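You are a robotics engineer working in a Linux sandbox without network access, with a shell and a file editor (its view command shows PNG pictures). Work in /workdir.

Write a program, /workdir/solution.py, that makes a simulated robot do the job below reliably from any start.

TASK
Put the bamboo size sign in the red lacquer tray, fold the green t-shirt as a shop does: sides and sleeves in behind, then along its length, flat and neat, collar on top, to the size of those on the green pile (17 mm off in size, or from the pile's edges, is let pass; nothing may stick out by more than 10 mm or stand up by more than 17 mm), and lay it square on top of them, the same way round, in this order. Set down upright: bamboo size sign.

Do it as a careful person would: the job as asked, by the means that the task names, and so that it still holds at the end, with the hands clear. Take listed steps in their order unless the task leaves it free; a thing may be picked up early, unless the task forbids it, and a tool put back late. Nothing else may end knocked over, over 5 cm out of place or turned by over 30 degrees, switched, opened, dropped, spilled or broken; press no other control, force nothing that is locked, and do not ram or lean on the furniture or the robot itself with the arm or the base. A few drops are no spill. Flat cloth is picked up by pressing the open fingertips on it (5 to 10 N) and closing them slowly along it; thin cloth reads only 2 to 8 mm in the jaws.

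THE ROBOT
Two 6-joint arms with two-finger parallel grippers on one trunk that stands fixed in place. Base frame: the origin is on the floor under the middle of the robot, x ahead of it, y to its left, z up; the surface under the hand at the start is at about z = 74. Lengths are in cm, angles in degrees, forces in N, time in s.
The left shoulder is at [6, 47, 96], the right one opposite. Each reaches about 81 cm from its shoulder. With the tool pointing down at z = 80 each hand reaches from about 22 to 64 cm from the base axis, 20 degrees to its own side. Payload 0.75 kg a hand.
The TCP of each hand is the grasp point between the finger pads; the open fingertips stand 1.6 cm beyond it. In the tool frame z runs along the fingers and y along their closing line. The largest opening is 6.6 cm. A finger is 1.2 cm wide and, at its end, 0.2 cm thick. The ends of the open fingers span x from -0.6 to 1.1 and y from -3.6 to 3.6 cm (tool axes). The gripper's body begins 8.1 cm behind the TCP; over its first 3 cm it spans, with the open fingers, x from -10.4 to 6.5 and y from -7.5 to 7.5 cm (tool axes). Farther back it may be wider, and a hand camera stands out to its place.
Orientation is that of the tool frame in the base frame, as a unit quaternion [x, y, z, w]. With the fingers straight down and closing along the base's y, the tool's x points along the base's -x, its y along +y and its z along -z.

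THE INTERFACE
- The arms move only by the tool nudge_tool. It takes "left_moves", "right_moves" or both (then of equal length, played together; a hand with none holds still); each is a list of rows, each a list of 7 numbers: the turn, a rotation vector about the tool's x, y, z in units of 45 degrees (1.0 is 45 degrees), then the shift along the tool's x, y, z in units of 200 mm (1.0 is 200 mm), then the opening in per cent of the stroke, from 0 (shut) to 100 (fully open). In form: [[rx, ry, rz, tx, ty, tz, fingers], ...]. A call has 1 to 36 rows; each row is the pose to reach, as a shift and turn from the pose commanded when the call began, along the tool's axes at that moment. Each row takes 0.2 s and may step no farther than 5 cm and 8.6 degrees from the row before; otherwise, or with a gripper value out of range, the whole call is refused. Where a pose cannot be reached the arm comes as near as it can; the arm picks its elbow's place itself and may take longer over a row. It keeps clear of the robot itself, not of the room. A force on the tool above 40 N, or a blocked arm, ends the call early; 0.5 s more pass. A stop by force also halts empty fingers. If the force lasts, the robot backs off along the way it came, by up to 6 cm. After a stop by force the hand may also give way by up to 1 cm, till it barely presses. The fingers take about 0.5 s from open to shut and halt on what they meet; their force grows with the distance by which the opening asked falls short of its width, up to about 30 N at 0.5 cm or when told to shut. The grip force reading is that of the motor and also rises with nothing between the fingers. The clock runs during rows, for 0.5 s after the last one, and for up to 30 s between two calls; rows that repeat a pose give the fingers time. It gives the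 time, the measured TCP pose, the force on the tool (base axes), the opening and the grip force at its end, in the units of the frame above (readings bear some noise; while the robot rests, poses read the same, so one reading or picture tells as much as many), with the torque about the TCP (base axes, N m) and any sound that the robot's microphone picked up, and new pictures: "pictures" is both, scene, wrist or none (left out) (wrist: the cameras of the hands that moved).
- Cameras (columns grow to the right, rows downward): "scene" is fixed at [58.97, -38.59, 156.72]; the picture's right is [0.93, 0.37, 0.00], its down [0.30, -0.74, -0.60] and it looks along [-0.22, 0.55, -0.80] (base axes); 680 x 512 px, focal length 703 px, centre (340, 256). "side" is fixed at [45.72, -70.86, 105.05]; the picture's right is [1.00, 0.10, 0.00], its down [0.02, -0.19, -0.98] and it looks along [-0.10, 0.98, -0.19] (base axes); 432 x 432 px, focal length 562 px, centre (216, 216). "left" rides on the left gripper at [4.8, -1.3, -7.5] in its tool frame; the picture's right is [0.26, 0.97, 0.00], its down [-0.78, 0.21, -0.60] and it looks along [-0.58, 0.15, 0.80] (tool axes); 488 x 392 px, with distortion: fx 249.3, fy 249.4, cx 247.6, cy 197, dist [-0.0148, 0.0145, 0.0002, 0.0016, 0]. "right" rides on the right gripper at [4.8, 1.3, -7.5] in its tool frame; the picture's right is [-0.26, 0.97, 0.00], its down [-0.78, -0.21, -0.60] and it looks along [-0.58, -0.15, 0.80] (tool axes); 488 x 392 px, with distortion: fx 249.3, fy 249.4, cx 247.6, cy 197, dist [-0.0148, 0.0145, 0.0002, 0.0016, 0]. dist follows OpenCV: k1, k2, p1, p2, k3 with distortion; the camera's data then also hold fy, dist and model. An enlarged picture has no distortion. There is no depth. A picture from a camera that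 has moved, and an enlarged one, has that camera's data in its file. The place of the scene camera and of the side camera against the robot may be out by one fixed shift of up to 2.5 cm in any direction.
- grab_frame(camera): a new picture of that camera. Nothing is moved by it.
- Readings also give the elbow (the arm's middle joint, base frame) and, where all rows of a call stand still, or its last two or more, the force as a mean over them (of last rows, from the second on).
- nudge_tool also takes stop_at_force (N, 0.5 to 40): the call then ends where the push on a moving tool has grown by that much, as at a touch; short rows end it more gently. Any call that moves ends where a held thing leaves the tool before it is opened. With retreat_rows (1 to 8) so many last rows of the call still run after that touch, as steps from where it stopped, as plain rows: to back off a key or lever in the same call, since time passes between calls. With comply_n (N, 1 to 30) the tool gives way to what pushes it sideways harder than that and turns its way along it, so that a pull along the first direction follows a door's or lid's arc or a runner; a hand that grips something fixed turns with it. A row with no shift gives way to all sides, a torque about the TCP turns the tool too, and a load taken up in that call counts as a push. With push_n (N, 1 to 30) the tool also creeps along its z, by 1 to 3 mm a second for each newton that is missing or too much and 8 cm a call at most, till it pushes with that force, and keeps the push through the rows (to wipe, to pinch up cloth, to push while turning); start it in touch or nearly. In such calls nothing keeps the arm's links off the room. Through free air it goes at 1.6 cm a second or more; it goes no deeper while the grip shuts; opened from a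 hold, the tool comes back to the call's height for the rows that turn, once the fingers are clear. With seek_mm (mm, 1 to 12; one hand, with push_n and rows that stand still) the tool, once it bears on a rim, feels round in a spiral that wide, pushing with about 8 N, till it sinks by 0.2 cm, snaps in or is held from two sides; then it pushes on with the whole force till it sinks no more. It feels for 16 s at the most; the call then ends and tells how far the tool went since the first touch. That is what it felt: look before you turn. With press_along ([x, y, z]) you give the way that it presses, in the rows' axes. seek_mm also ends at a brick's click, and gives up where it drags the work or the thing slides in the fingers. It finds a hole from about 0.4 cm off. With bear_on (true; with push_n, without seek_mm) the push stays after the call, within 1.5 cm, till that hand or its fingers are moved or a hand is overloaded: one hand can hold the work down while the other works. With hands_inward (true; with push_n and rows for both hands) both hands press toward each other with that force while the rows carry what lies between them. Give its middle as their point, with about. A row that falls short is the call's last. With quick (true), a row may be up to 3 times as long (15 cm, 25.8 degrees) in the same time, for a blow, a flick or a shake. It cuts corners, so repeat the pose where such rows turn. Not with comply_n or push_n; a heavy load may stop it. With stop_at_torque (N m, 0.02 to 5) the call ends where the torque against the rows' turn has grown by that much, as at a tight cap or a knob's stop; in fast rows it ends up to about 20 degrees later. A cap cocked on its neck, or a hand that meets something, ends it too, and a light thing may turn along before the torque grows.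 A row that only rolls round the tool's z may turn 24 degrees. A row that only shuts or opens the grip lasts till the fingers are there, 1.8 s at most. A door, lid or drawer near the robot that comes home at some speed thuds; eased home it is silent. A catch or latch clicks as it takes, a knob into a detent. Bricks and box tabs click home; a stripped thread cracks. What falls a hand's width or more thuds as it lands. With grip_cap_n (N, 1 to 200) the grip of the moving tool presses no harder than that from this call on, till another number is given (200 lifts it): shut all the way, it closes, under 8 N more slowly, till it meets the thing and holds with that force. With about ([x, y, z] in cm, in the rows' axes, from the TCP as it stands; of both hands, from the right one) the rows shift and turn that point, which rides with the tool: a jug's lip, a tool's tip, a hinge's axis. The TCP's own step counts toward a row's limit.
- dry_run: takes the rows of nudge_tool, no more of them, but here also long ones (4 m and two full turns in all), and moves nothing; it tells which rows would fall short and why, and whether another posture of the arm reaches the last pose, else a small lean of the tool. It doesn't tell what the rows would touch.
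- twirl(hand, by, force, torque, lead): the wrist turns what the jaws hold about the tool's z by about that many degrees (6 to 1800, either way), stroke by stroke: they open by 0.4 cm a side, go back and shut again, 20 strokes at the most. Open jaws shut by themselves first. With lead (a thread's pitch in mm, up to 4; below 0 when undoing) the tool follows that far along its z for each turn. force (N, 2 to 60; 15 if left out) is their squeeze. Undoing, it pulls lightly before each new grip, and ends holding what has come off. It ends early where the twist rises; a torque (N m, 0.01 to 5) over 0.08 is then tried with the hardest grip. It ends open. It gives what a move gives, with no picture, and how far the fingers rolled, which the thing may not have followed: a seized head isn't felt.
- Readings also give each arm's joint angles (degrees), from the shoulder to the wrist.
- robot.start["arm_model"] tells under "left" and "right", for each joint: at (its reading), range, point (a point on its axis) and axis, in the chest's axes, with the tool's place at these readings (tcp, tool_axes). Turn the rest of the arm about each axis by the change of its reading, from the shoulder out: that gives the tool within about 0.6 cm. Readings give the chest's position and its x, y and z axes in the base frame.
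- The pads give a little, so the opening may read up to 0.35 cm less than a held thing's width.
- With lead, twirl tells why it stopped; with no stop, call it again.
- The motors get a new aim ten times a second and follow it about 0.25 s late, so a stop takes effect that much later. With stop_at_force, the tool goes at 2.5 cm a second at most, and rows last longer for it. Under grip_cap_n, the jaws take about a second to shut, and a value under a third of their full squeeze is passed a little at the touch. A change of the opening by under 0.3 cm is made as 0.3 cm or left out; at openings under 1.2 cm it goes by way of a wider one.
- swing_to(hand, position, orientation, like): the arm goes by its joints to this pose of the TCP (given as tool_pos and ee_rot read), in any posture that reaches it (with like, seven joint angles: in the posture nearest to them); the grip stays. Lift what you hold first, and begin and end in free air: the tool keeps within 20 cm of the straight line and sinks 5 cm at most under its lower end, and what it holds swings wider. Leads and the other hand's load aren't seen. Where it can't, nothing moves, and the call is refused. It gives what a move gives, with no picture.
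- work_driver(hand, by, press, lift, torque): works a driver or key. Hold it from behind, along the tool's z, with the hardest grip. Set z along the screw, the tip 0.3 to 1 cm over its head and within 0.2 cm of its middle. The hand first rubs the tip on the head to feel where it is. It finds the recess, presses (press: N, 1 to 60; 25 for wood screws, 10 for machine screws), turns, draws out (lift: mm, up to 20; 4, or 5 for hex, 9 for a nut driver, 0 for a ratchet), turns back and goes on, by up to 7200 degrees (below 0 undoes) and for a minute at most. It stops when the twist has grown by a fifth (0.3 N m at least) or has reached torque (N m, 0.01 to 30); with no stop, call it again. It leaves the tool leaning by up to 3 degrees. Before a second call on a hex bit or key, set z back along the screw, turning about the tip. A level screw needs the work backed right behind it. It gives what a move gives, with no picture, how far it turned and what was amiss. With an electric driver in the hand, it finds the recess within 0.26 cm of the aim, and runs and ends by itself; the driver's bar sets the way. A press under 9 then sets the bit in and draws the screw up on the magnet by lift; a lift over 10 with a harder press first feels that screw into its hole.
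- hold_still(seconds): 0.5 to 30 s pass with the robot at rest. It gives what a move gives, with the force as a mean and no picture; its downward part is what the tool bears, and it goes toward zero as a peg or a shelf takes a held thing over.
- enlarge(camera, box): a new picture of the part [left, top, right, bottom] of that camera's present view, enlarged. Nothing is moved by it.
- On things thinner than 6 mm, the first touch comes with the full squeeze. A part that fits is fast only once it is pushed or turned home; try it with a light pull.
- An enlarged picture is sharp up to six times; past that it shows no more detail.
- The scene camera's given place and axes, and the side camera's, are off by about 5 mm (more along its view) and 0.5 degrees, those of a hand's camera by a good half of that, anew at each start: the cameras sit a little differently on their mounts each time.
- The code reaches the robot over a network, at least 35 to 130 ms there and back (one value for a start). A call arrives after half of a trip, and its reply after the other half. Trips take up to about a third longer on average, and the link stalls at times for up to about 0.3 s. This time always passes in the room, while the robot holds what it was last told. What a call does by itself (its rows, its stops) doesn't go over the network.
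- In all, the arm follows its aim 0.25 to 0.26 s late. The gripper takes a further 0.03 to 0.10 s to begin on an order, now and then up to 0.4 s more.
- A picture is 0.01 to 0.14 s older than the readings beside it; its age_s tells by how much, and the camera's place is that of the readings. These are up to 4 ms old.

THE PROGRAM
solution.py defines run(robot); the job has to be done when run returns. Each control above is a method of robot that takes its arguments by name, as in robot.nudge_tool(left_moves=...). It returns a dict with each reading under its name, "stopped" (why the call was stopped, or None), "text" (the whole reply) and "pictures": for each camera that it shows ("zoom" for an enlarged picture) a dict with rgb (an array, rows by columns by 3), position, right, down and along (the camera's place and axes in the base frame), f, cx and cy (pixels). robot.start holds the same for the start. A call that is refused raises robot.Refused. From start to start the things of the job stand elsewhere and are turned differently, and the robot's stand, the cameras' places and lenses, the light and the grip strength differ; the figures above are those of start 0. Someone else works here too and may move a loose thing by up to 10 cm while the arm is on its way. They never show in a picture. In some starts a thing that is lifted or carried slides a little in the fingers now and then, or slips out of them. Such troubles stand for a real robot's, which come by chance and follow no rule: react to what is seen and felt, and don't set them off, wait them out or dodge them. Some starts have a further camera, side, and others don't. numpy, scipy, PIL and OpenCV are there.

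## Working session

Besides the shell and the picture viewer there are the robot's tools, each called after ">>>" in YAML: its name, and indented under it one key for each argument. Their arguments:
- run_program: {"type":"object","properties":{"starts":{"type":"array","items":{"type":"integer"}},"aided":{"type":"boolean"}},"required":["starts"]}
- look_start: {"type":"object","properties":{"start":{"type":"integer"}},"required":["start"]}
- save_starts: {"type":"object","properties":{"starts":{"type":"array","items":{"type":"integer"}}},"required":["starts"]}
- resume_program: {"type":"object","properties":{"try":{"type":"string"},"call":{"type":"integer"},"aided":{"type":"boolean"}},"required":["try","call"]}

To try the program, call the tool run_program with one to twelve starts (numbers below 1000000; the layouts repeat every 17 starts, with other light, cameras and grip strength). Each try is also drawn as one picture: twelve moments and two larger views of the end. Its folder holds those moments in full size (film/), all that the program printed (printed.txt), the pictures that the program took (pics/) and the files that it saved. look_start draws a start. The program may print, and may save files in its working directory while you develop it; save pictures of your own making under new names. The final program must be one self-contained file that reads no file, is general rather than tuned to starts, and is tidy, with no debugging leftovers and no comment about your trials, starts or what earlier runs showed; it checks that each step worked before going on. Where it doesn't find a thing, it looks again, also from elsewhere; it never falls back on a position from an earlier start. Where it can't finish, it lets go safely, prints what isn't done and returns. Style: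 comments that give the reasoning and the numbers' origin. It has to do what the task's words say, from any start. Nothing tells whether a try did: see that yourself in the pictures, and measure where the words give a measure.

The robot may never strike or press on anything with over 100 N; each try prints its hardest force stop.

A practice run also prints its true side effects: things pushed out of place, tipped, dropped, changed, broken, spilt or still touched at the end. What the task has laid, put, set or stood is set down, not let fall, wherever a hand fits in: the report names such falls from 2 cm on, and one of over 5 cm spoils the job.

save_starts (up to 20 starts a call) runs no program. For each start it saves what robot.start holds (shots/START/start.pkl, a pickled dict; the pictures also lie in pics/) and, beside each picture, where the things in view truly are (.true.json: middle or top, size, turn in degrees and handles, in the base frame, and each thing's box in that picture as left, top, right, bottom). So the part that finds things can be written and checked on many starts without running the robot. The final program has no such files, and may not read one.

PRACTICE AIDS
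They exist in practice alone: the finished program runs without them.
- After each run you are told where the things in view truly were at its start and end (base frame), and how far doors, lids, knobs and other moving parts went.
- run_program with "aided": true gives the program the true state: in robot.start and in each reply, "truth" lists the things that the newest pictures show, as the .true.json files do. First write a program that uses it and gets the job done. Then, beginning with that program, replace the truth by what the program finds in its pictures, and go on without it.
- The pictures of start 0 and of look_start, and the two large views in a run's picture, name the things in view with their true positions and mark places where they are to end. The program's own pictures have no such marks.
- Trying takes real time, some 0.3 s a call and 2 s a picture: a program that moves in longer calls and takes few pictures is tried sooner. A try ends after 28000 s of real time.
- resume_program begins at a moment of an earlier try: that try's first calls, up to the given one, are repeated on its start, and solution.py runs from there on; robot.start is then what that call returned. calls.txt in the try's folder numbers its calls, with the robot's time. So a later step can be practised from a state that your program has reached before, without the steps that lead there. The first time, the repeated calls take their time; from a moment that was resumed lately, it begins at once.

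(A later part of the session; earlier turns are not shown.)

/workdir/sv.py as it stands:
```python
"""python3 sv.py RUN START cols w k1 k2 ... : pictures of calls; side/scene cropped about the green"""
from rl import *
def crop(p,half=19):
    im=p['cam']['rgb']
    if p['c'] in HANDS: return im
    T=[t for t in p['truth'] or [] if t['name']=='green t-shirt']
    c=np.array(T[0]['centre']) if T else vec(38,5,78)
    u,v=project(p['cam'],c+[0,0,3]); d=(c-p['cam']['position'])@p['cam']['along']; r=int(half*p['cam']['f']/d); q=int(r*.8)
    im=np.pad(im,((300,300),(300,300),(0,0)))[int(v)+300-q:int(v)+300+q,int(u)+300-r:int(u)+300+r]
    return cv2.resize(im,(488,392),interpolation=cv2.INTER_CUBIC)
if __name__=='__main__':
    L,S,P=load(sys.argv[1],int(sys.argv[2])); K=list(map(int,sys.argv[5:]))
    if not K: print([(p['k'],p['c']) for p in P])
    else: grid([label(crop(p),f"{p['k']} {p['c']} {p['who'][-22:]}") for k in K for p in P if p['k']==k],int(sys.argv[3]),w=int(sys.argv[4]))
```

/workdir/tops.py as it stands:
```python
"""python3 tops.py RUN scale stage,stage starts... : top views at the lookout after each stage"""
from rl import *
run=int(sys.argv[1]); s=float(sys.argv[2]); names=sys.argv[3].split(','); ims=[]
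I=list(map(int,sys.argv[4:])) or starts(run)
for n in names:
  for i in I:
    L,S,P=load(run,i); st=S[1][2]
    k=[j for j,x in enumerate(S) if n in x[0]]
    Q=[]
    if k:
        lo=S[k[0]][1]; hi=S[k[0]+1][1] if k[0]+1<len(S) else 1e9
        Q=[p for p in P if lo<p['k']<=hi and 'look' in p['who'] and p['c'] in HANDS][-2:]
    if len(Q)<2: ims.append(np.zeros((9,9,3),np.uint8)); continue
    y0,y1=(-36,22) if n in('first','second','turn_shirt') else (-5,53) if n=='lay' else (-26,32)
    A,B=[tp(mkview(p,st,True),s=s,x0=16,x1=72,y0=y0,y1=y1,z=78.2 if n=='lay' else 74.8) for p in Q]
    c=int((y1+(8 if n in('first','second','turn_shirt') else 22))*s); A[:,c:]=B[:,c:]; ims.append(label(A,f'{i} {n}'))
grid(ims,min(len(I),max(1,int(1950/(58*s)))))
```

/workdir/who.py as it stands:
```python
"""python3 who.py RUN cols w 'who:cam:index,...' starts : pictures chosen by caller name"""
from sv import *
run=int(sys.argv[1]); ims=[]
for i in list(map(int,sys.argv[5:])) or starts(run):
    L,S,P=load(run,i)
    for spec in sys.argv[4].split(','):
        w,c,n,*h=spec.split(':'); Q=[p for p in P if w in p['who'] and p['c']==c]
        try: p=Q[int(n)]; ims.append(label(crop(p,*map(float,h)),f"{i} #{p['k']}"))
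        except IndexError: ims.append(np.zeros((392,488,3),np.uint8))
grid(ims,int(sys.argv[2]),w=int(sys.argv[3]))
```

>>> run_program:
  starts: [0,5,6,18,19,29,39,44,50,51,56,68]
  aided: true

```text
start 0: the program ran to its end; ended at 168 s after 136 calls; force stops 0; side effects: none; picture: runs/013_start0/film.png
truly, at the start (base frame, cm): bamboo size sign middle [33.2, 31.3, 80.9], turned -83.0 degrees; red lacquer tray top [64.4, 30.9, 74.5], turned -81.0 degrees; green t-shirt middle [44.7, -6.5, 74.2], its own corners (two of the hem, then the upper outer ends) [[21.9, 10.6, 74.2], [21.2, -22.7, 74.2], [55.7, -32.0, 74.3], [56.7, 18.5, 74.3]], the middle of its top edge [65.0, -6.9, 74.2], 100% lying open; folded green t-shirt middle [33.5, 31.7, 77.1], turned -87.0 degrees; folded green t-shirt middle [34.7, 31.1, 75.0], turned -90.0 degrees; tea towel middle [37.4, 58.1, 75.4], its own corners [[40.0, 56.5, 74.1], [45.5, 52.7, 74.1], [32.6, 50.9, 74.1], [26.9, 67.8, 74.7]], 37% lying open; lacquer tray middle [64.4, 30.9, 74.6], turned -81.0 degrees
truly, at the end (base frame, cm): bamboo size sign middle [64.5, 30.9, 77.2], turned -70.0 degrees; red lacquer tray top [64.4, 30.9, 74.5], turned -81.0 degrees; green t-shirt middle [30.0, 33.4, 80.2], its own corners (two of the hem, then the upper outer ends) [[38.9, 36.4, 79.1], [40.7, 27.1, 80.0], [30.9, 33.9, 80.2], [27.0, 37.1, 82.4]], the middle of its top edge [34.5, 40.6, 81.8], 27% lying open; folded green t-shirt middle [33.5, 31.7, 77.1], turned -87.0 degrees; folded green t-shirt middle [34.7, 31.1, 75.0], turned -90.0 degrees

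start 5: the program ran to its end; ended at 169 s after 152 calls; force stops 0; side effects: none; picture: runs/013_start5/film.png
truly, at the start (base frame, cm): bamboo size sign middle [32.7, 32.5, 80.9], turned -82.0 degrees; red lacquer tray top [59.1, 37.2, 74.5], turned -91.0 degrees; green t-shirt middle [48.6, -7.7, 74.2], its own corners (two of the hem, then the upper outer ends) [[27.1, 11.1, 74.2], [24.0, -22.1, 74.2], [57.7, -33.8, 74.3], [62.4, 16.4, 74.3]], the middle of its top edge [68.8, -9.5, 74.2], 100% lying open; folded green t-shirt middle [33.0, 32.9, 77.1], turned -86.0 degrees; folded green t-shirt middle [34.4, 32.4, 75.0], turned -88.0 degrees; lacquer tray middle [59.1, 37.2, 74.6], turned -91.0 degrees; tea towel middle [37.4, 58.1, 75.4], its own corners [[40.0, 56.5, 74.1], [45.5, 52.7, 74.1], [32.6, 50.9, 74.1], [26.9, 67.8, 74.7]], 37% lying open
truly, at the end (base frame, cm): bamboo size sign middle [59.6, 36.8, 77.2], turned -72.0 degrees; red lacquer tray top [59.1, 37.2, 74.5], turned -91.0 degrees; green t-shirt middle [31.1, 35.3, 79.9], its own corners (two of the hem, then the upper outer ends) [[41.4, 40.8, 78.9], [38.4, 32.8, 79.9], [33.0, 37.7, 78.6], [31.1, 32.8, 82.5]], the middle of its top edge [38.3, 38.7, 81.2], 23% lying open; folded green t-shirt middle [33.0, 32.9, 77.1], turned -86.0 degrees; folded green t-shirt middle [34.4, 32.4, 75.0], turned -88.0 degrees

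start 6: the program ran to its end; ended at 162 s after 134 calls; force stops 0; side effects: none; picture: runs/013_start6/film.png
truly, at the start (base frame, cm): bamboo size sign middle [33.4, 32.3, 80.9], turned -81.0 degrees; red lacquer tray top [58.5, 34.1, 74.5], turned -100.0 degrees; green t-shirt middle [47.4, -5.6, 74.2], its own corners (two of the hem, then the upper outer ends) [[25.5, 12.8, 74.2], [23.1, -20.4, 74.2], [57.0, -31.5, 74.3], [60.5, 18.7, 74.3]], the middle of its top edge [67.6, -7.0, 74.2], 100% lying open; folded green t-shirt middle [33.7, 32.6, 77.1], turned -85.0 degrees; folded green t-shirt middle [35.0, 32.2, 75.0], turned -87.0 degrees; lacquer tray middle [58.5, 34.1, 74.6], turned -100.0 degrees; tea towel middle [37.4, 58.1, 75.4], its own corners [[40.0, 56.5, 74.1], [45.5, 52.7, 74.1], [32.6, 50.9, 74.1], [26.9, 67.8, 74.7]], 37% lying open
truly, at the end (base frame, cm): bamboo size sign middle [57.6, 34.2, 77.2], turned -89.0 degrees; red lacquer tray top [58.5, 34.1, 74.5], turned -100.0 degrees; green t-shirt middle [32.2, 33.2, 79.4], its own corners (two of the hem, then the upper outer ends) [[42.0, 38.8, 80.2], [43.3, 30.7, 79.7], [31.7, 37.4, 78.7], [33.8, 27.9, 80.0]], the middle of its top edge [41.1, 33.5, 79.6], 28% lying open; folded green t-shirt middle [33.7, 32.6, 77.1], turned -85.0 degrees; folded green t-shirt middle [35.0, 32.2, 75.0], turned -87.0 degrees

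start 18: the program ran to its end; ended at 153 s after 132 calls; force stops 0; side effects: none; picture: runs/013_start18/film.png
truly, at the start (base frame, cm): bamboo size sign middle [32.7, 29.7, 80.9], turned -89.0 degrees; red lacquer tray top [58.6, 30.2, 74.5], turned -65.0 degrees; green t-shirt middle [46.5, -10.8, 74.2], its own corners (two of the hem, then the upper outer ends) [[23.5, 6.0, 74.2], [23.2, -27.2, 74.2], [57.8, -36.1, 74.3], [58.2, 14.3, 74.3]], the middle of its top edge [66.8, -11.0, 74.2], 100% lying open; folded green t-shirt middle [33.0, 30.0, 77.1], turned -93.0 degrees; folded green t-shirt middle [34.0, 28.9, 75.0], turned -96.0 degrees; lacquer tray middle [58.6, 30.2, 74.6], turned -65.0 degrees; tea towel middle [37.4, 53.1, 75.4], its own corners [[40.0, 51.5, 74.1], [45.5, 47.7, 74.1], [32.6, 45.9, 74.1], [26.9, 62.8, 74.7]], 37% lying open
truly, at the end (base frame, cm): bamboo size sign middle [59.5, 29.4, 77.2], turned -63.0 degrees; red lacquer tray top [58.6, 30.2, 74.5], turned -65.0 degrees; green t-shirt middle [31.2, 31.2, 80.0], its own corners (two of the hem, then the upper outer ends) [[42.5, 31.0, 79.4], [39.7, 19.6, 79.3], [33.5, 30.8, 80.0], [27.4, 33.2, 81.9]], the middle of its top edge [33.9, 37.8, 83.2], 30% lying open; folded green t-shirt middle [34.7, 26.9, 77.1], turned -109.0 degrees; folded green t-shirt middle [34.4, 27.7, 75.0], turned -102.0 degrees; tea towel middle [37.4, 53.1, 75.4], its own corners [[40.0, 51.5, 74.1], [45.5, 47.7, 74.1], [32.6, 45.9, 74.1], [26.9, 62.8, 74.7]], 37% lying open

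start 19: the program ran to its end; ended at 149 s after 135 calls; force stops 0; side effects: none; picture: runs/013_start19/film.png
truly, at the start (base frame, cm): bamboo size sign middle [33.1, 32.9, 80.9], turned -81.0 degrees; red lacquer tray top [63.3, 33.7, 74.5], turned -67.0 degrees; green t-shirt middle [47.5, -6.2, 74.2], its own corners (two of the hem, then the upper outer ends) [[24.6, 10.7, 74.2], [24.2, -22.6, 74.2], [58.7, -31.6, 74.3], [59.2, 18.9, 74.2]], the middle of its top edge [67.8, -6.5, 74.2], 100% lying open; folded green t-shirt middle [33.4, 33.3, 77.1], turned -85.0 degrees; folded green t-shirt middle [34.8, 32.9, 75.0], turned -87.0 degrees; tea towel middle [37.4, 58.1, 75.4], its own corners [[40.0, 56.5, 74.1], [45.5, 52.7, 74.1], [32.6, 50.9, 74.1], [26.9, 67.8, 74.7]], 37% lying open; lacquer tray middle [63.3, 33.7, 74.6], turned -67.0 degrees
truly, at the end (base frame, cm): bamboo size sign middle [64.5, 33.1, 77.2], turned -65.0 degrees; red lacquer tray top [63.3, 33.7, 74.5], turned -67.0 degrees; green t-shirt middle [31.4, 35.1, 80.1], its own corners (two of the hem, then the upper outer ends) [[44.3, 36.9, 79.7], [39.7, 32.2, 80.0], [33.7, 39.8, 79.2], [27.8, 35.4, 82.4]], the middle of its top edge [33.6, 41.3, 82.1], 22% lying open; folded green t-shirt middle [33.4, 33.3, 77.1], turned -85.0 degrees; folded green t-shirt middle [34.8, 32.9, 75.0], turned -87.0 degrees

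start 29: the program ran to its end; ended at 158 s after 134 calls; force stops 0; side effects: none; picture: runs/013_start29/film.png
truly, at the start (base frame, cm): bamboo size sign middle [38.3, 30.3, 80.9], turned -87.0 degrees; red lacquer tray top [60.5, 34.6, 74.5], turned -98.0 degrees; green t-shirt middle [49.4, -10.7, 74.2], its own corners (two of the hem, then the upper outer ends) [[27.4, 7.4, 74.2], [25.2, -25.8, 74.2], [59.2, -36.7, 74.3], [62.5, 13.7, 74.3]], the middle of its top edge [69.7, -12.1, 74.2], 100% lying open; folded green t-shirt middle [38.7, 30.6, 77.1], turned -91.0 degrees; folded green t-shirt middle [39.7, 29.7, 75.0], turned -93.0 degrees; lacquer tray middle [60.5, 34.6, 74.6], turned -98.0 degrees; tea towel middle [42.4, 53.1, 75.4], its own corners [[45.0, 51.5, 74.1], [50.5, 47.7, 74.1], [37.6, 45.9, 74.1], [31.9, 62.8, 74.7]], 37% lying open
truly, at the end (base frame, cm): bamboo size sign middle [60.3, 34.5, 77.2], turned -75.0 degrees; red lacquer tray top [60.5, 34.6, 74.5], turned -98.0 degrees; green t-shirt middle [33.5, 27.9, 79.6], its own corners (two of the hem, then the upper outer ends) [[30.9, 20.8, 75.6], [42.6, 16.7, 75.9], [35.3, 34.2, 79.9], [36.9, 26.2, 81.4]], the middle of its top edge [43.7, 28.8, 78.3], 27% lying open; folded green t-shirt middle [38.7, 30.6, 77.1], turned -91.0 degrees; folded green t-shirt middle [39.7, 29.7, 75.0], turned -93.0 degrees

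start 39: the program ran to its end; ended at 155 s after 134 calls; force stops 0; side effects: none; picture: runs/013_start39/film.png
truly, at the start (base frame, cm): bamboo size sign middle [32.7, 32.5, 80.9], turned -82.0 degrees; red lacquer tray top [59.1, 37.2, 74.5], turned -91.0 degrees; green t-shirt middle [48.6, -7.7, 74.2], its own corners (two of the hem, then the upper outer ends) [[27.1, 11.1, 74.2], [24.0, -22.1, 74.2], [57.7, -33.8, 74.3], [62.4, 16.4, 74.3]], the middle of its top edge [68.8, -9.5, 74.2], 100% lying open; folded green t-shirt middle [33.0, 32.9, 77.1], turned -86.0 degrees; folded green t-shirt middle [34.4, 32.4, 75.0], turned -88.0 degrees; lacquer tray middle [59.1, 37.2, 74.6], turned -91.0 degrees; tea towel middle [37.4, 58.1, 75.4], its own corners [[40.0, 56.5, 74.1], [45.5, 52.7, 74.1], [32.6, 50.9, 74.1], [26.9, 67.8, 74.7]], 37% lying open
truly, at the end (base frame, cm): bamboo size sign middle [59.6, 36.6, 77.2], turned -72.0 degrees; red lacquer tray top [59.1, 37.2, 74.5], turned -91.0 degrees; green t-shirt middle [30.6, 30.1, 79.8], its own corners (two of the hem, then the upper outer ends) [[42.1, 36.3, 79.3], [41.9, 29.5, 80.8], [30.9, 36.3, 78.9], [33.8, 31.2, 80.0]], the middle of its top edge [32.5, 23.8, 82.2], 30% lying open; folded green t-shirt middle [33.0, 32.9, 77.1], turned -86.0 degrees; folded green t-shirt middle [34.4, 32.4, 75.0], turned -88.0 degrees

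start 44: the program ran to its end; ended at 186 s after 148 calls; force stops 0; side effects: none; picture: runs/013_start44/film.png
truly, at the start (base frame, cm): bamboo size sign middle [37.9, 29.6, 80.9], turned -79.0 degrees; red lacquer tray top [62.3, 30.3, 74.5], turned -81.0 degrees; green t-shirt middle [51.0, -12.2, 74.2], its own corners (two of the hem, then the upper outer ends) [[30.7, 7.8, 74.2], [25.6, -25.1, 74.2], [58.4, -38.8, 74.2], [66.2, 11.0, 74.3]], the middle of its top edge [71.1, -15.3, 74.2], 100% lying open; folded green t-shirt middle [38.1, 29.9, 77.1], turned -83.0 degrees; folded green t-shirt middle [39.5, 29.7, 75.0], turned -86.0 degrees; tea towel middle [42.4, 53.1, 75.4], its own corners [[45.0, 51.5, 74.1], [50.5, 47.7, 74.1], [37.6, 45.9, 74.1], [31.9, 62.8, 74.7]], 37% lying open; lacquer tray middle [62.3, 30.3, 74.6], turned -81.0 degrees
truly, at the end (base frame, cm): bamboo size sign middle [63.1, 30.0, 77.2], turned -72.0 degrees; red lacquer tray top [62.3, 30.3, 74.5], turned -81.0 degrees; green t-shirt middle [35.7, 31.1, 79.9], its own corners (two of the hem, then the upper outer ends) [[45.9, 33.8, 79.1], [45.2, 24.3, 79.5], [33.7, 36.2, 79.2], [36.3, 27.1, 79.1]], the middle of its top edge [45.0, 30.5, 78.8], 26% lying open; folded green t-shirt middle [38.1, 30.0, 77.1], turned -83.0 degrees; folded green t-shirt middle [39.5, 29.7, 75.0], turned -86.0 degrees

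start 50: the program ran to its end; ended at 150 s after 135 calls; force stops 1, the hardest at 40 N; side effects: none; picture: runs/013_start50/film.png
truly, at the start (base frame, cm): bamboo size sign middle [38.4, 31.2, 80.9], turned -90.0 degrees; red lacquer tray top [65.3, 29.7, 74.5], turned -93.0 degrees; green t-shirt middle [50.4, -12.1, 74.2], its own corners (two of the hem, then the upper outer ends) [[29.4, 7.2, 74.2], [25.5, -25.9, 74.2], [58.8, -38.5, 74.3], [64.7, 11.6, 74.3]], the middle of its top edge [70.6, -14.4, 74.2], 100% lying open; folded green t-shirt middle [38.7, 31.5, 77.1], turned -94.0 degrees; folded green t-shirt middle [39.7, 30.2, 75.0], turned -96.0 degrees; tea towel middle [42.4, 53.1, 75.4], its own corners [[45.0, 51.5, 74.1], [50.5, 47.7, 74.1], [37.6, 45.9, 74.1], [31.9, 62.8, 74.7]], 37% lying open; lacquer tray middle [65.3, 29.7, 74.6], turned -93.0 degrees
truly, at the end (base frame, cm): bamboo size sign middle [65.8, 29.5, 77.2], turned -76.0 degrees; red lacquer tray top [65.3, 29.7, 74.5], turned -93.0 degrees; green t-shirt middle [35.4, 33.8, 80.3], its own corners (two of the hem, then the upper outer ends) [[46.5, 38.3, 79.8], [40.1, 25.3, 78.8], [38.4, 33.0, 78.6], [32.2, 35.1, 82.9]], the middle of its top edge [40.1, 39.8, 81.1], 27% lying open; folded green t-shirt middle [38.7, 31.5, 77.1], turned -94.0 degrees; folded green t-shirt middle [39.7, 30.2, 75.0], turned -96.0 degrees

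start 51: the program ran to its end; ended at 162 s after 137 calls; force stops 0; side effects: none; picture: runs/013_start51/film.png
truly, at the start (base frame, cm): bamboo size sign middle [33.2, 31.3, 80.9], turned -83.0 degrees; red lacquer tray top [64.4, 30.9, 74.5], turned -81.0 degrees; green t-shirt middle [44.7, -6.5, 74.2], its own corners (two of the hem, then the upper outer ends) [[21.9, 10.6, 74.2], [21.2, -22.7, 74.2], [55.7, -32.0, 74.3], [56.7, 18.5, 74.3]], the middle of its top edge [65.0, -6.9, 74.2], 100% lying open; folded green t-shirt middle [33.5, 31.7, 77.1], turned -87.0 degrees; folded green t-shirt middle [34.7, 31.1, 75.0], turned -90.0 degrees; lacquer tray middle [64.4, 30.9, 74.6], turned -81.0 degrees; tea towel middle [37.4, 58.1, 75.4], its own corners [[40.0, 56.5, 74.1], [45.5, 52.7, 74.1], [32.6, 50.9, 74.1], [26.9, 67.8, 74.7]], 37% lying open
truly, at the end (base frame, cm): bamboo size sign middle [64.8, 30.7, 77.2], turned -69.0 degrees; red lacquer tray top [64.4, 30.9, 74.5], turned -81.0 degrees; green t-shirt middle [32.1, 32.2, 79.7], its own corners (two of the hem, then the upper outer ends) [[41.6, 40.3, 79.9], [41.9, 24.7, 79.5], [33.4, 36.3, 78.7], [35.1, 28.3, 81.1]], the middle of its top edge [42.0, 33.2, 79.0], 27% lying open; folded green t-shirt middle [33.5, 31.7, 77.1], turned -87.0 degrees; folded green t-shirt middle [34.7, 31.1, 75.0], turned -90.0 degrees

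start 56: the program ran to its end; ended at 170 s after 135 calls; force stops 0; side effects: none; picture: runs/013_start56/film.png
truly, at the start (base frame, cm): bamboo size sign middle [32.7, 32.5, 80.9], turned -82.0 degrees; red lacquer tray top [59.1, 37.2, 74.5], turned -91.0 degrees; green t-shirt middle [48.6, -7.7, 74.2], its own corners (two of the hem, then the upper outer ends) [[27.1, 11.1, 74.2], [24.0, -22.1, 74.2], [57.7, -33.8, 74.3], [62.4, 16.4, 74.3]], the middle of its top edge [68.8, -9.5, 74.2], 100% lying open; folded green t-shirt middle [33.0, 32.9, 77.1], turned -86.0 degrees; folded green t-shirt middle [34.4, 32.4, 75.0], turned -88.0 degrees; tea towel middle [37.4, 58.1, 75.4], its own corners [[40.0, 56.5, 74.1], [45.5, 52.7, 74.1], [32.6, 50.9, 74.1], [26.9, 67.8, 74.7]], 37% lying open; lacquer tray middle [59.1, 37.2, 74.6], turned -91.0 degrees
truly, at the end (base frame, cm): bamboo size sign middle [59.6, 36.7, 77.2], turned -72.0 degrees; red lacquer tray top [59.1, 37.2, 74.5], turned -91.0 degrees; green t-shirt middle [32.5, 34.6, 79.7], its own corners (two of the hem, then the upper outer ends) [[41.8, 42.2, 79.2], [42.6, 32.9, 79.1], [32.5, 38.4, 78.6], [32.8, 29.9, 79.7]], the middle of its top edge [38.5, 34.8, 78.8], 25% lying open; folded green t-shirt middle [33.0, 32.9, 77.1], turned -86.0 degrees; folded green t-shirt middle [34.4, 32.4, 75.0], turned -88.0 degrees

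start 68: the program ran to its end; ended at 166 s after 135 calls; force stops 0; side effects: none; picture: runs/013_start68/film.png
truly, at the start (base frame, cm): bamboo size sign middle [33.2, 31.3, 80.9], turned -83.0 degrees; red lacquer tray top [64.4, 30.9, 74.5], turned -81.0 degrees; green t-shirt middle [44.7, -6.5, 74.2], its own corners (two of the hem, then the upper outer ends) [[21.9, 10.6, 74.2], [21.2, -22.7, 74.2], [55.7, -32.0, 74.3], [56.7, 18.5, 74.3]], the middle of its top edge [65.0, -6.9, 74.2], 100% lying open; folded green t-shirt middle [33.5, 31.7, 77.1], turned -87.0 degrees; folded green t-shirt middle [34.7, 31.1, 75.0], turned -90.0 degrees; lacquer tray middle [64.4, 30.9, 74.6], turned -81.0 degrees; tea towel middle [37.4, 58.1, 75.4], its own corners [[40.0, 56.5, 74.1], [45.5, 52.7, 74.1], [32.6, 50.9, 74.1], [26.9, 67.8, 74.7]], 37% lying open
truly, at the end (base frame, cm): bamboo size sign middle [64.7, 31.3, 77.2], turned -69.0 degrees; red lacquer tray top [64.4, 30.9, 74.5], turned -81.0 degrees; green t-shirt middle [29.9, 31.5, 79.7], its own corners (two of the hem, then the upper outer ends) [[37.7, 34.3, 79.9], [39.3, 24.7, 79.5], [29.3, 35.7, 80.4], [31.2, 27.3, 80.1]], the middle of its top edge [39.6, 31.0, 79.6], 26% lying open; folded green t-shirt middle [33.6, 31.7, 77.1], turned -87.0 degrees; folded green t-shirt middle [34.7, 31.1, 75.0], turned -90.0 degrees
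```

```bash
cd /workdir && python3 tops.py 13 5.5 half,lay
```

```text
(no output)
```

View /workdir/v/a.jpg

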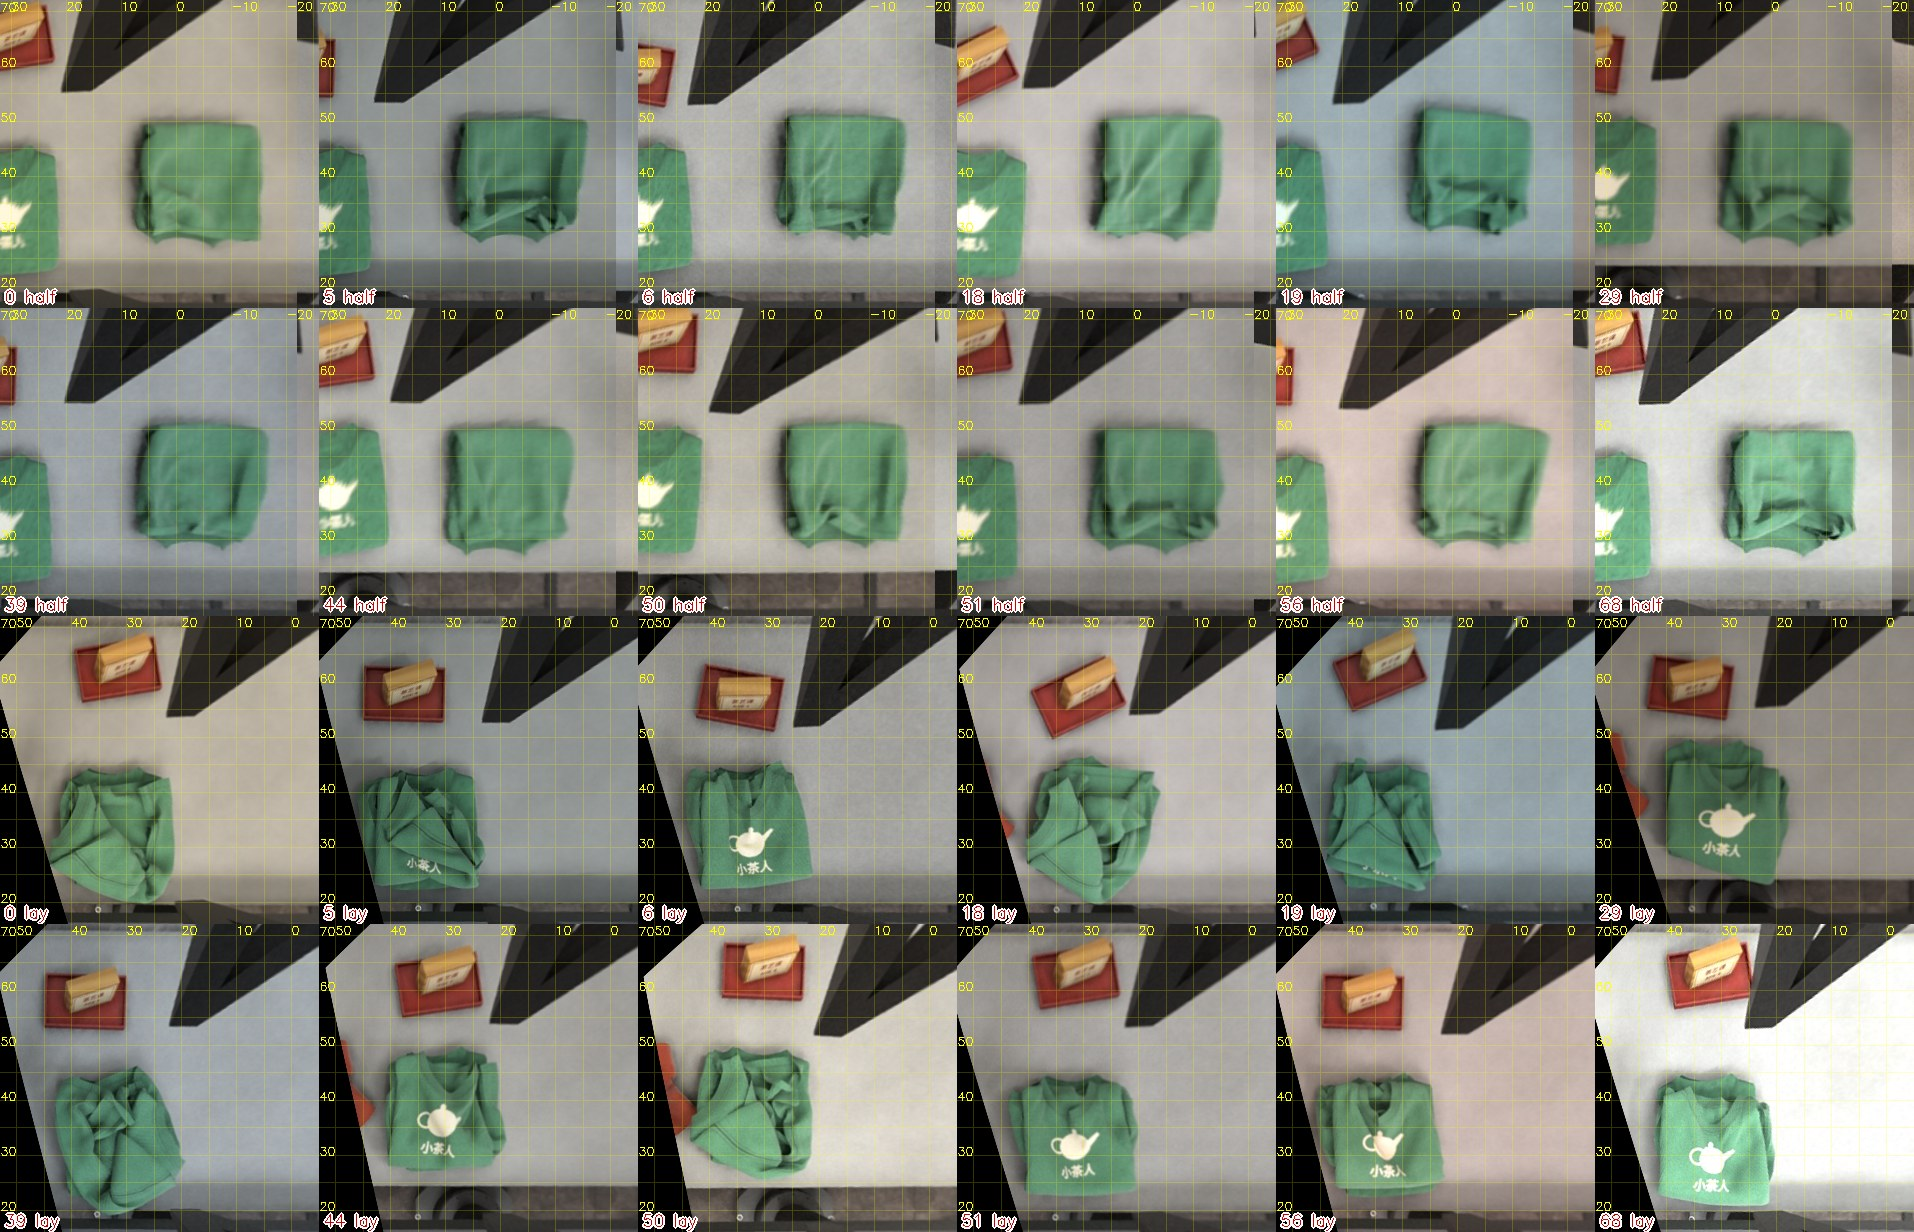

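```bash
cd /workdir && for i in 0 5 6 18 19 29 39 44 50 51 56 68; do echo "-- $i: $(grep -E '# packet \[' runs/013_start$i/log.txt | cut -c1-120 | tail -1) misses $(grep -c 'not in the jaws' runs/013_start$i/log.txt)"; sed -n '/== lay_on/,$p' runs/013_start$i/log.txt | grep -E "attempt.lay_on_pile t|shut|STOP" | grep -oE "w=[0-9.]+|STOP=[^|]*" | head -9 | tr '\n' ' '; echo; done; python3 sv.py 13 51 1 1 | tail -c 900
```

```text
-- 0:   # packet [39.03, -2.25, 180.45] [20.62, 19.36] [9.37, 9.88] [9.58, 9.88] [10.32, 10.32] misses 0
w=0.72 w=0.41 w=0.67 w=0.41 w=0.67 w=0.41 w=0.64 w=0.41 w=2.99 
-- 5:   # packet [39.83, -2.47, 181.46] [20.81, 19.73] [10.07, 9.72] [10.06, 9.62] [10.46, 10.35] misses 1
w=0.67 w=0.37 w=0.67 w=0.37 w=0.67 w=0.37 w=2.96 w=2.96 w=0.67 
-- 6:   # packet [40.49, -2.92, 178.16] [20.46, 19.75] [9.65, 9.6] [10.14, 10.1] [10.09, 10.33] misses 0
w=0.68 w=0.7 w=0.65 w=0.67 w=0.65 w=0.67 w=0.63 w=0.65 w=3.06 
-- 18:   # packet [40.22, -2.53, 179.65] [20.69, 20.37] [9.87, 9.91] [10.2, 10.76] [10.17, 10.52] misses 0
w=0.34 w=0.34 w=0.31 w=0.31 w=0.31 w=0.31 w=0.31 w=0.31 w=3.01 
-- 19:   # packet [41.22, -0.68, 174.85] [20.39, 18.61] [8.8, 8.58] [10.42, 9.42] [10.19, 10.24] misses 0
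w=0.63 w=0.45 w=0.46 w=0.36 w=0.45 w=0.36 w=0.45 w=0.34 w=3.04 
-- 29:   # packet [39.37, -1.15, 180.55] [21.01, 20.07] [9.62, 10.33] [10.24, 9.95] [10.9, 10.39] misses 0
w=0.38 w=0.68 w=0.34 w=0.61 w=0.34 w=0.61 w=0.34 w=0.46 w=2.96 
-- 39:   # packet [40.14, -2.93, 177.88] [20.96, 20.5] [10.4, 10.16] [10.03, 10.41] [10.4, 10.56] misses 0
w=0.27 w=0.7 w=0.27 w=0.62 w=0.27 w=0.62 w=0.27 w=0.62 w=3.0 
-- 44:   # packet [39.12, -1.36, 180.9] [21.74, 19.69] [9.75, 9.97] [9.85, 9.82] [11.05, 11.06] misses 1
w=0.73 w=0.81 w=0.67 w=0.7 w=0.67 w=0.7 w=0.64 w=0.67 w=2.97 
-- 50:   # packet [40.4, -3.49, 181.04] [20.79, 20.41] [10.18, 10.27] [9.93, 10.45] [10.51, 10.33] misses 0
w=0.7 w=0.18 w=0.62 w=0.18 w=0.62 w=0.18 w=0.62 w=0.18 w=2.99 
-- 51:   # packet [39.33, -2.1, 181.87] [21.07, 20.2] [9.58, 10.44] [9.99, 10.39] [10.86, 10.32] misses 0
w=0.83 w=0.44 w=0.83 w=0.42 w=0.81 w=0.42 w=3.02 w=3.02 w=0.78 
-- 56:   # packet [40.34, -3.59, 179.83] [20.7, 19.03] [10.02, 9.66] [9.26, 9.13] [10.39, 10.32] misses 0
w=0.74 w=0.7 w=0.67 w=0.67 w=0.67 w=0.67 w=0.67 w=0.63 w=3.03 
-- 68:   # packet [38.89, -1.5, 178.97] [20.84, 18.89] [9.76, 9.24] [9.41, 9.37] [10.35, 10.54] misses 0
w=0.59 w=0.84 w=0.42 w=0.7 w=0.42 w=0.7 w=0.38 w=0.66 w=2.97 
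eft'), (21, 'right'), (22, 'scene'), (29, 'left'), (30, 'right'), (33, 'left'), (34, 'right'), (41, 'side'), (44, 'left'), (45, 'right'), (48, 'left'), (49, 'right'), (51, 'left'), (52, 'right'), (54, 'left'), (55, 'right'), (58, 'side'), (61, 'left'), (62, 'right'), (63, 'side'), (70, 'left'), (71, 'right'), (74, 'left'), (75, 'right'), (77, 'left'), (78, 'right'), (80, 'left'), (81, 'right'), (83, 'side'), (84, 'scene'), (88, 'side'), (92, 'left'), (93, 'right'), (94, 'side'), (95, 'scene'), (98, 'left'), (99, 'right'), (102, 'left'), (103, 'right'), (104, 'side'), (106, 'left'), (107, 'right'), (110, 'side'), (111, 'scene'), (112, 'left'), (113, 'right'), (115, 'side'), (116, 'scene'), (117, 'left'), (118, 'right'), (120, 'side'), (121, 'scene'), (124, 'side'), (125, 'right'), (127, 'scene'), (128, 'right'), (130, 'side'), (134, 'left'), (135, 'right'), (136, 'scene'), (137, 'side')]
```

```bash
cd /workdir && python3 who.py 13 6 325 'lay_on_pile.scoop.snap:left:0,lay_on_pile.scoop.snap:right:0,lay_on_pile.scoop.snap:left:1,lay_on_pile.scoop.snap:right:1,lay_on_pile.snap:left:0,lay_on_pile.snap:right:0,lay_on_pile.snap:scene:0,lay_on_pile.snap:side:1,lay_on_pile.snap:side:2,lay_on_pile.snap:scene:2,lay_on_pile.snap:scene:3,lay_on_pile.snap:side:4' 51 5
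```

```text
(no output)
```

View /workdir/v/a.jpg

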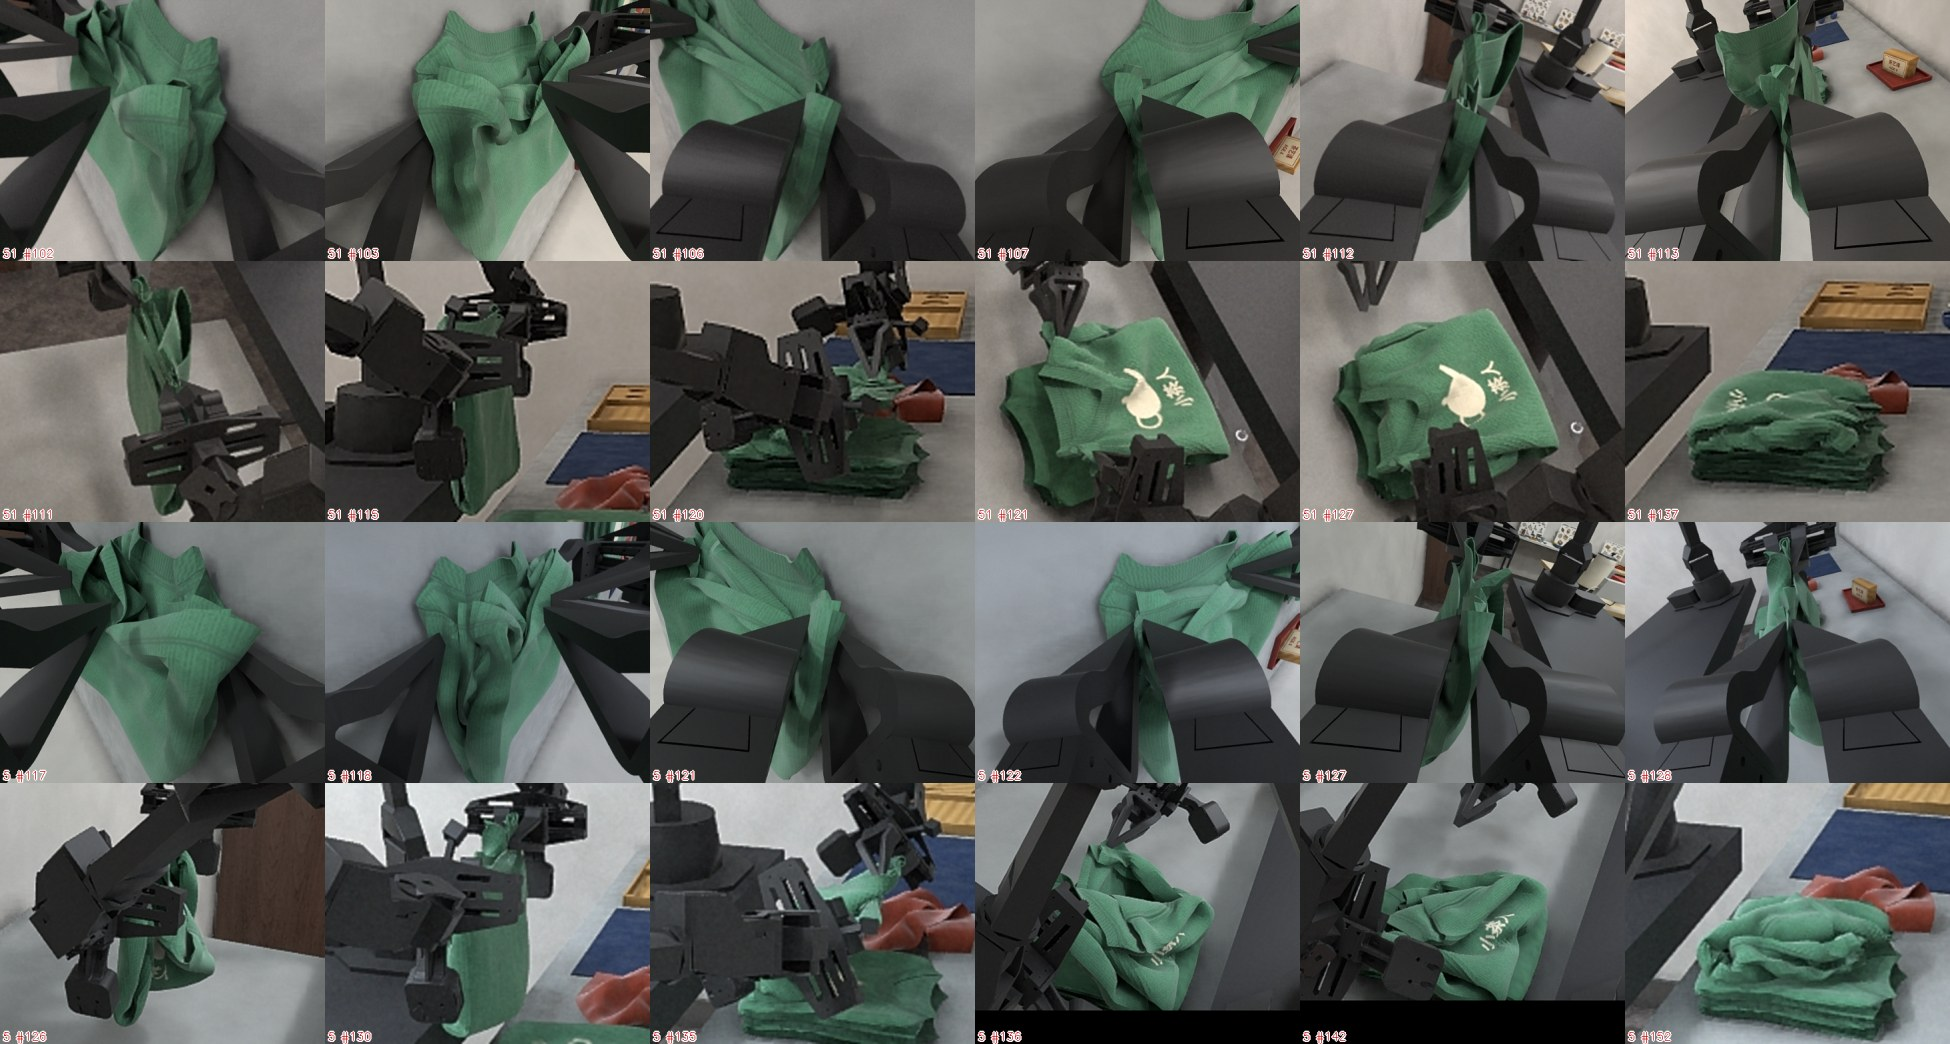

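```bash
cd /workdir && python3 who.py 13 6 325 'lay_on_pile.clamp.snap:left:-2,lay_on_pile.clamp.snap:right:-2,lay_on_pile.clamp.snap:left:-1,lay_on_pile.clamp.snap:right:-1,lay_on_pile.snap:left:0,lay_on_pile.snap:right:0,half.snap:side:1,lay_on_pile.snap:side:2,lay_on_pile.snap:scene:2,lay_on_pile.snap:scene:3,lay_on_pile.snap:right:-1,lay_on_pile.snap:side:4' 6 56 68
```

```text
(no output)
```

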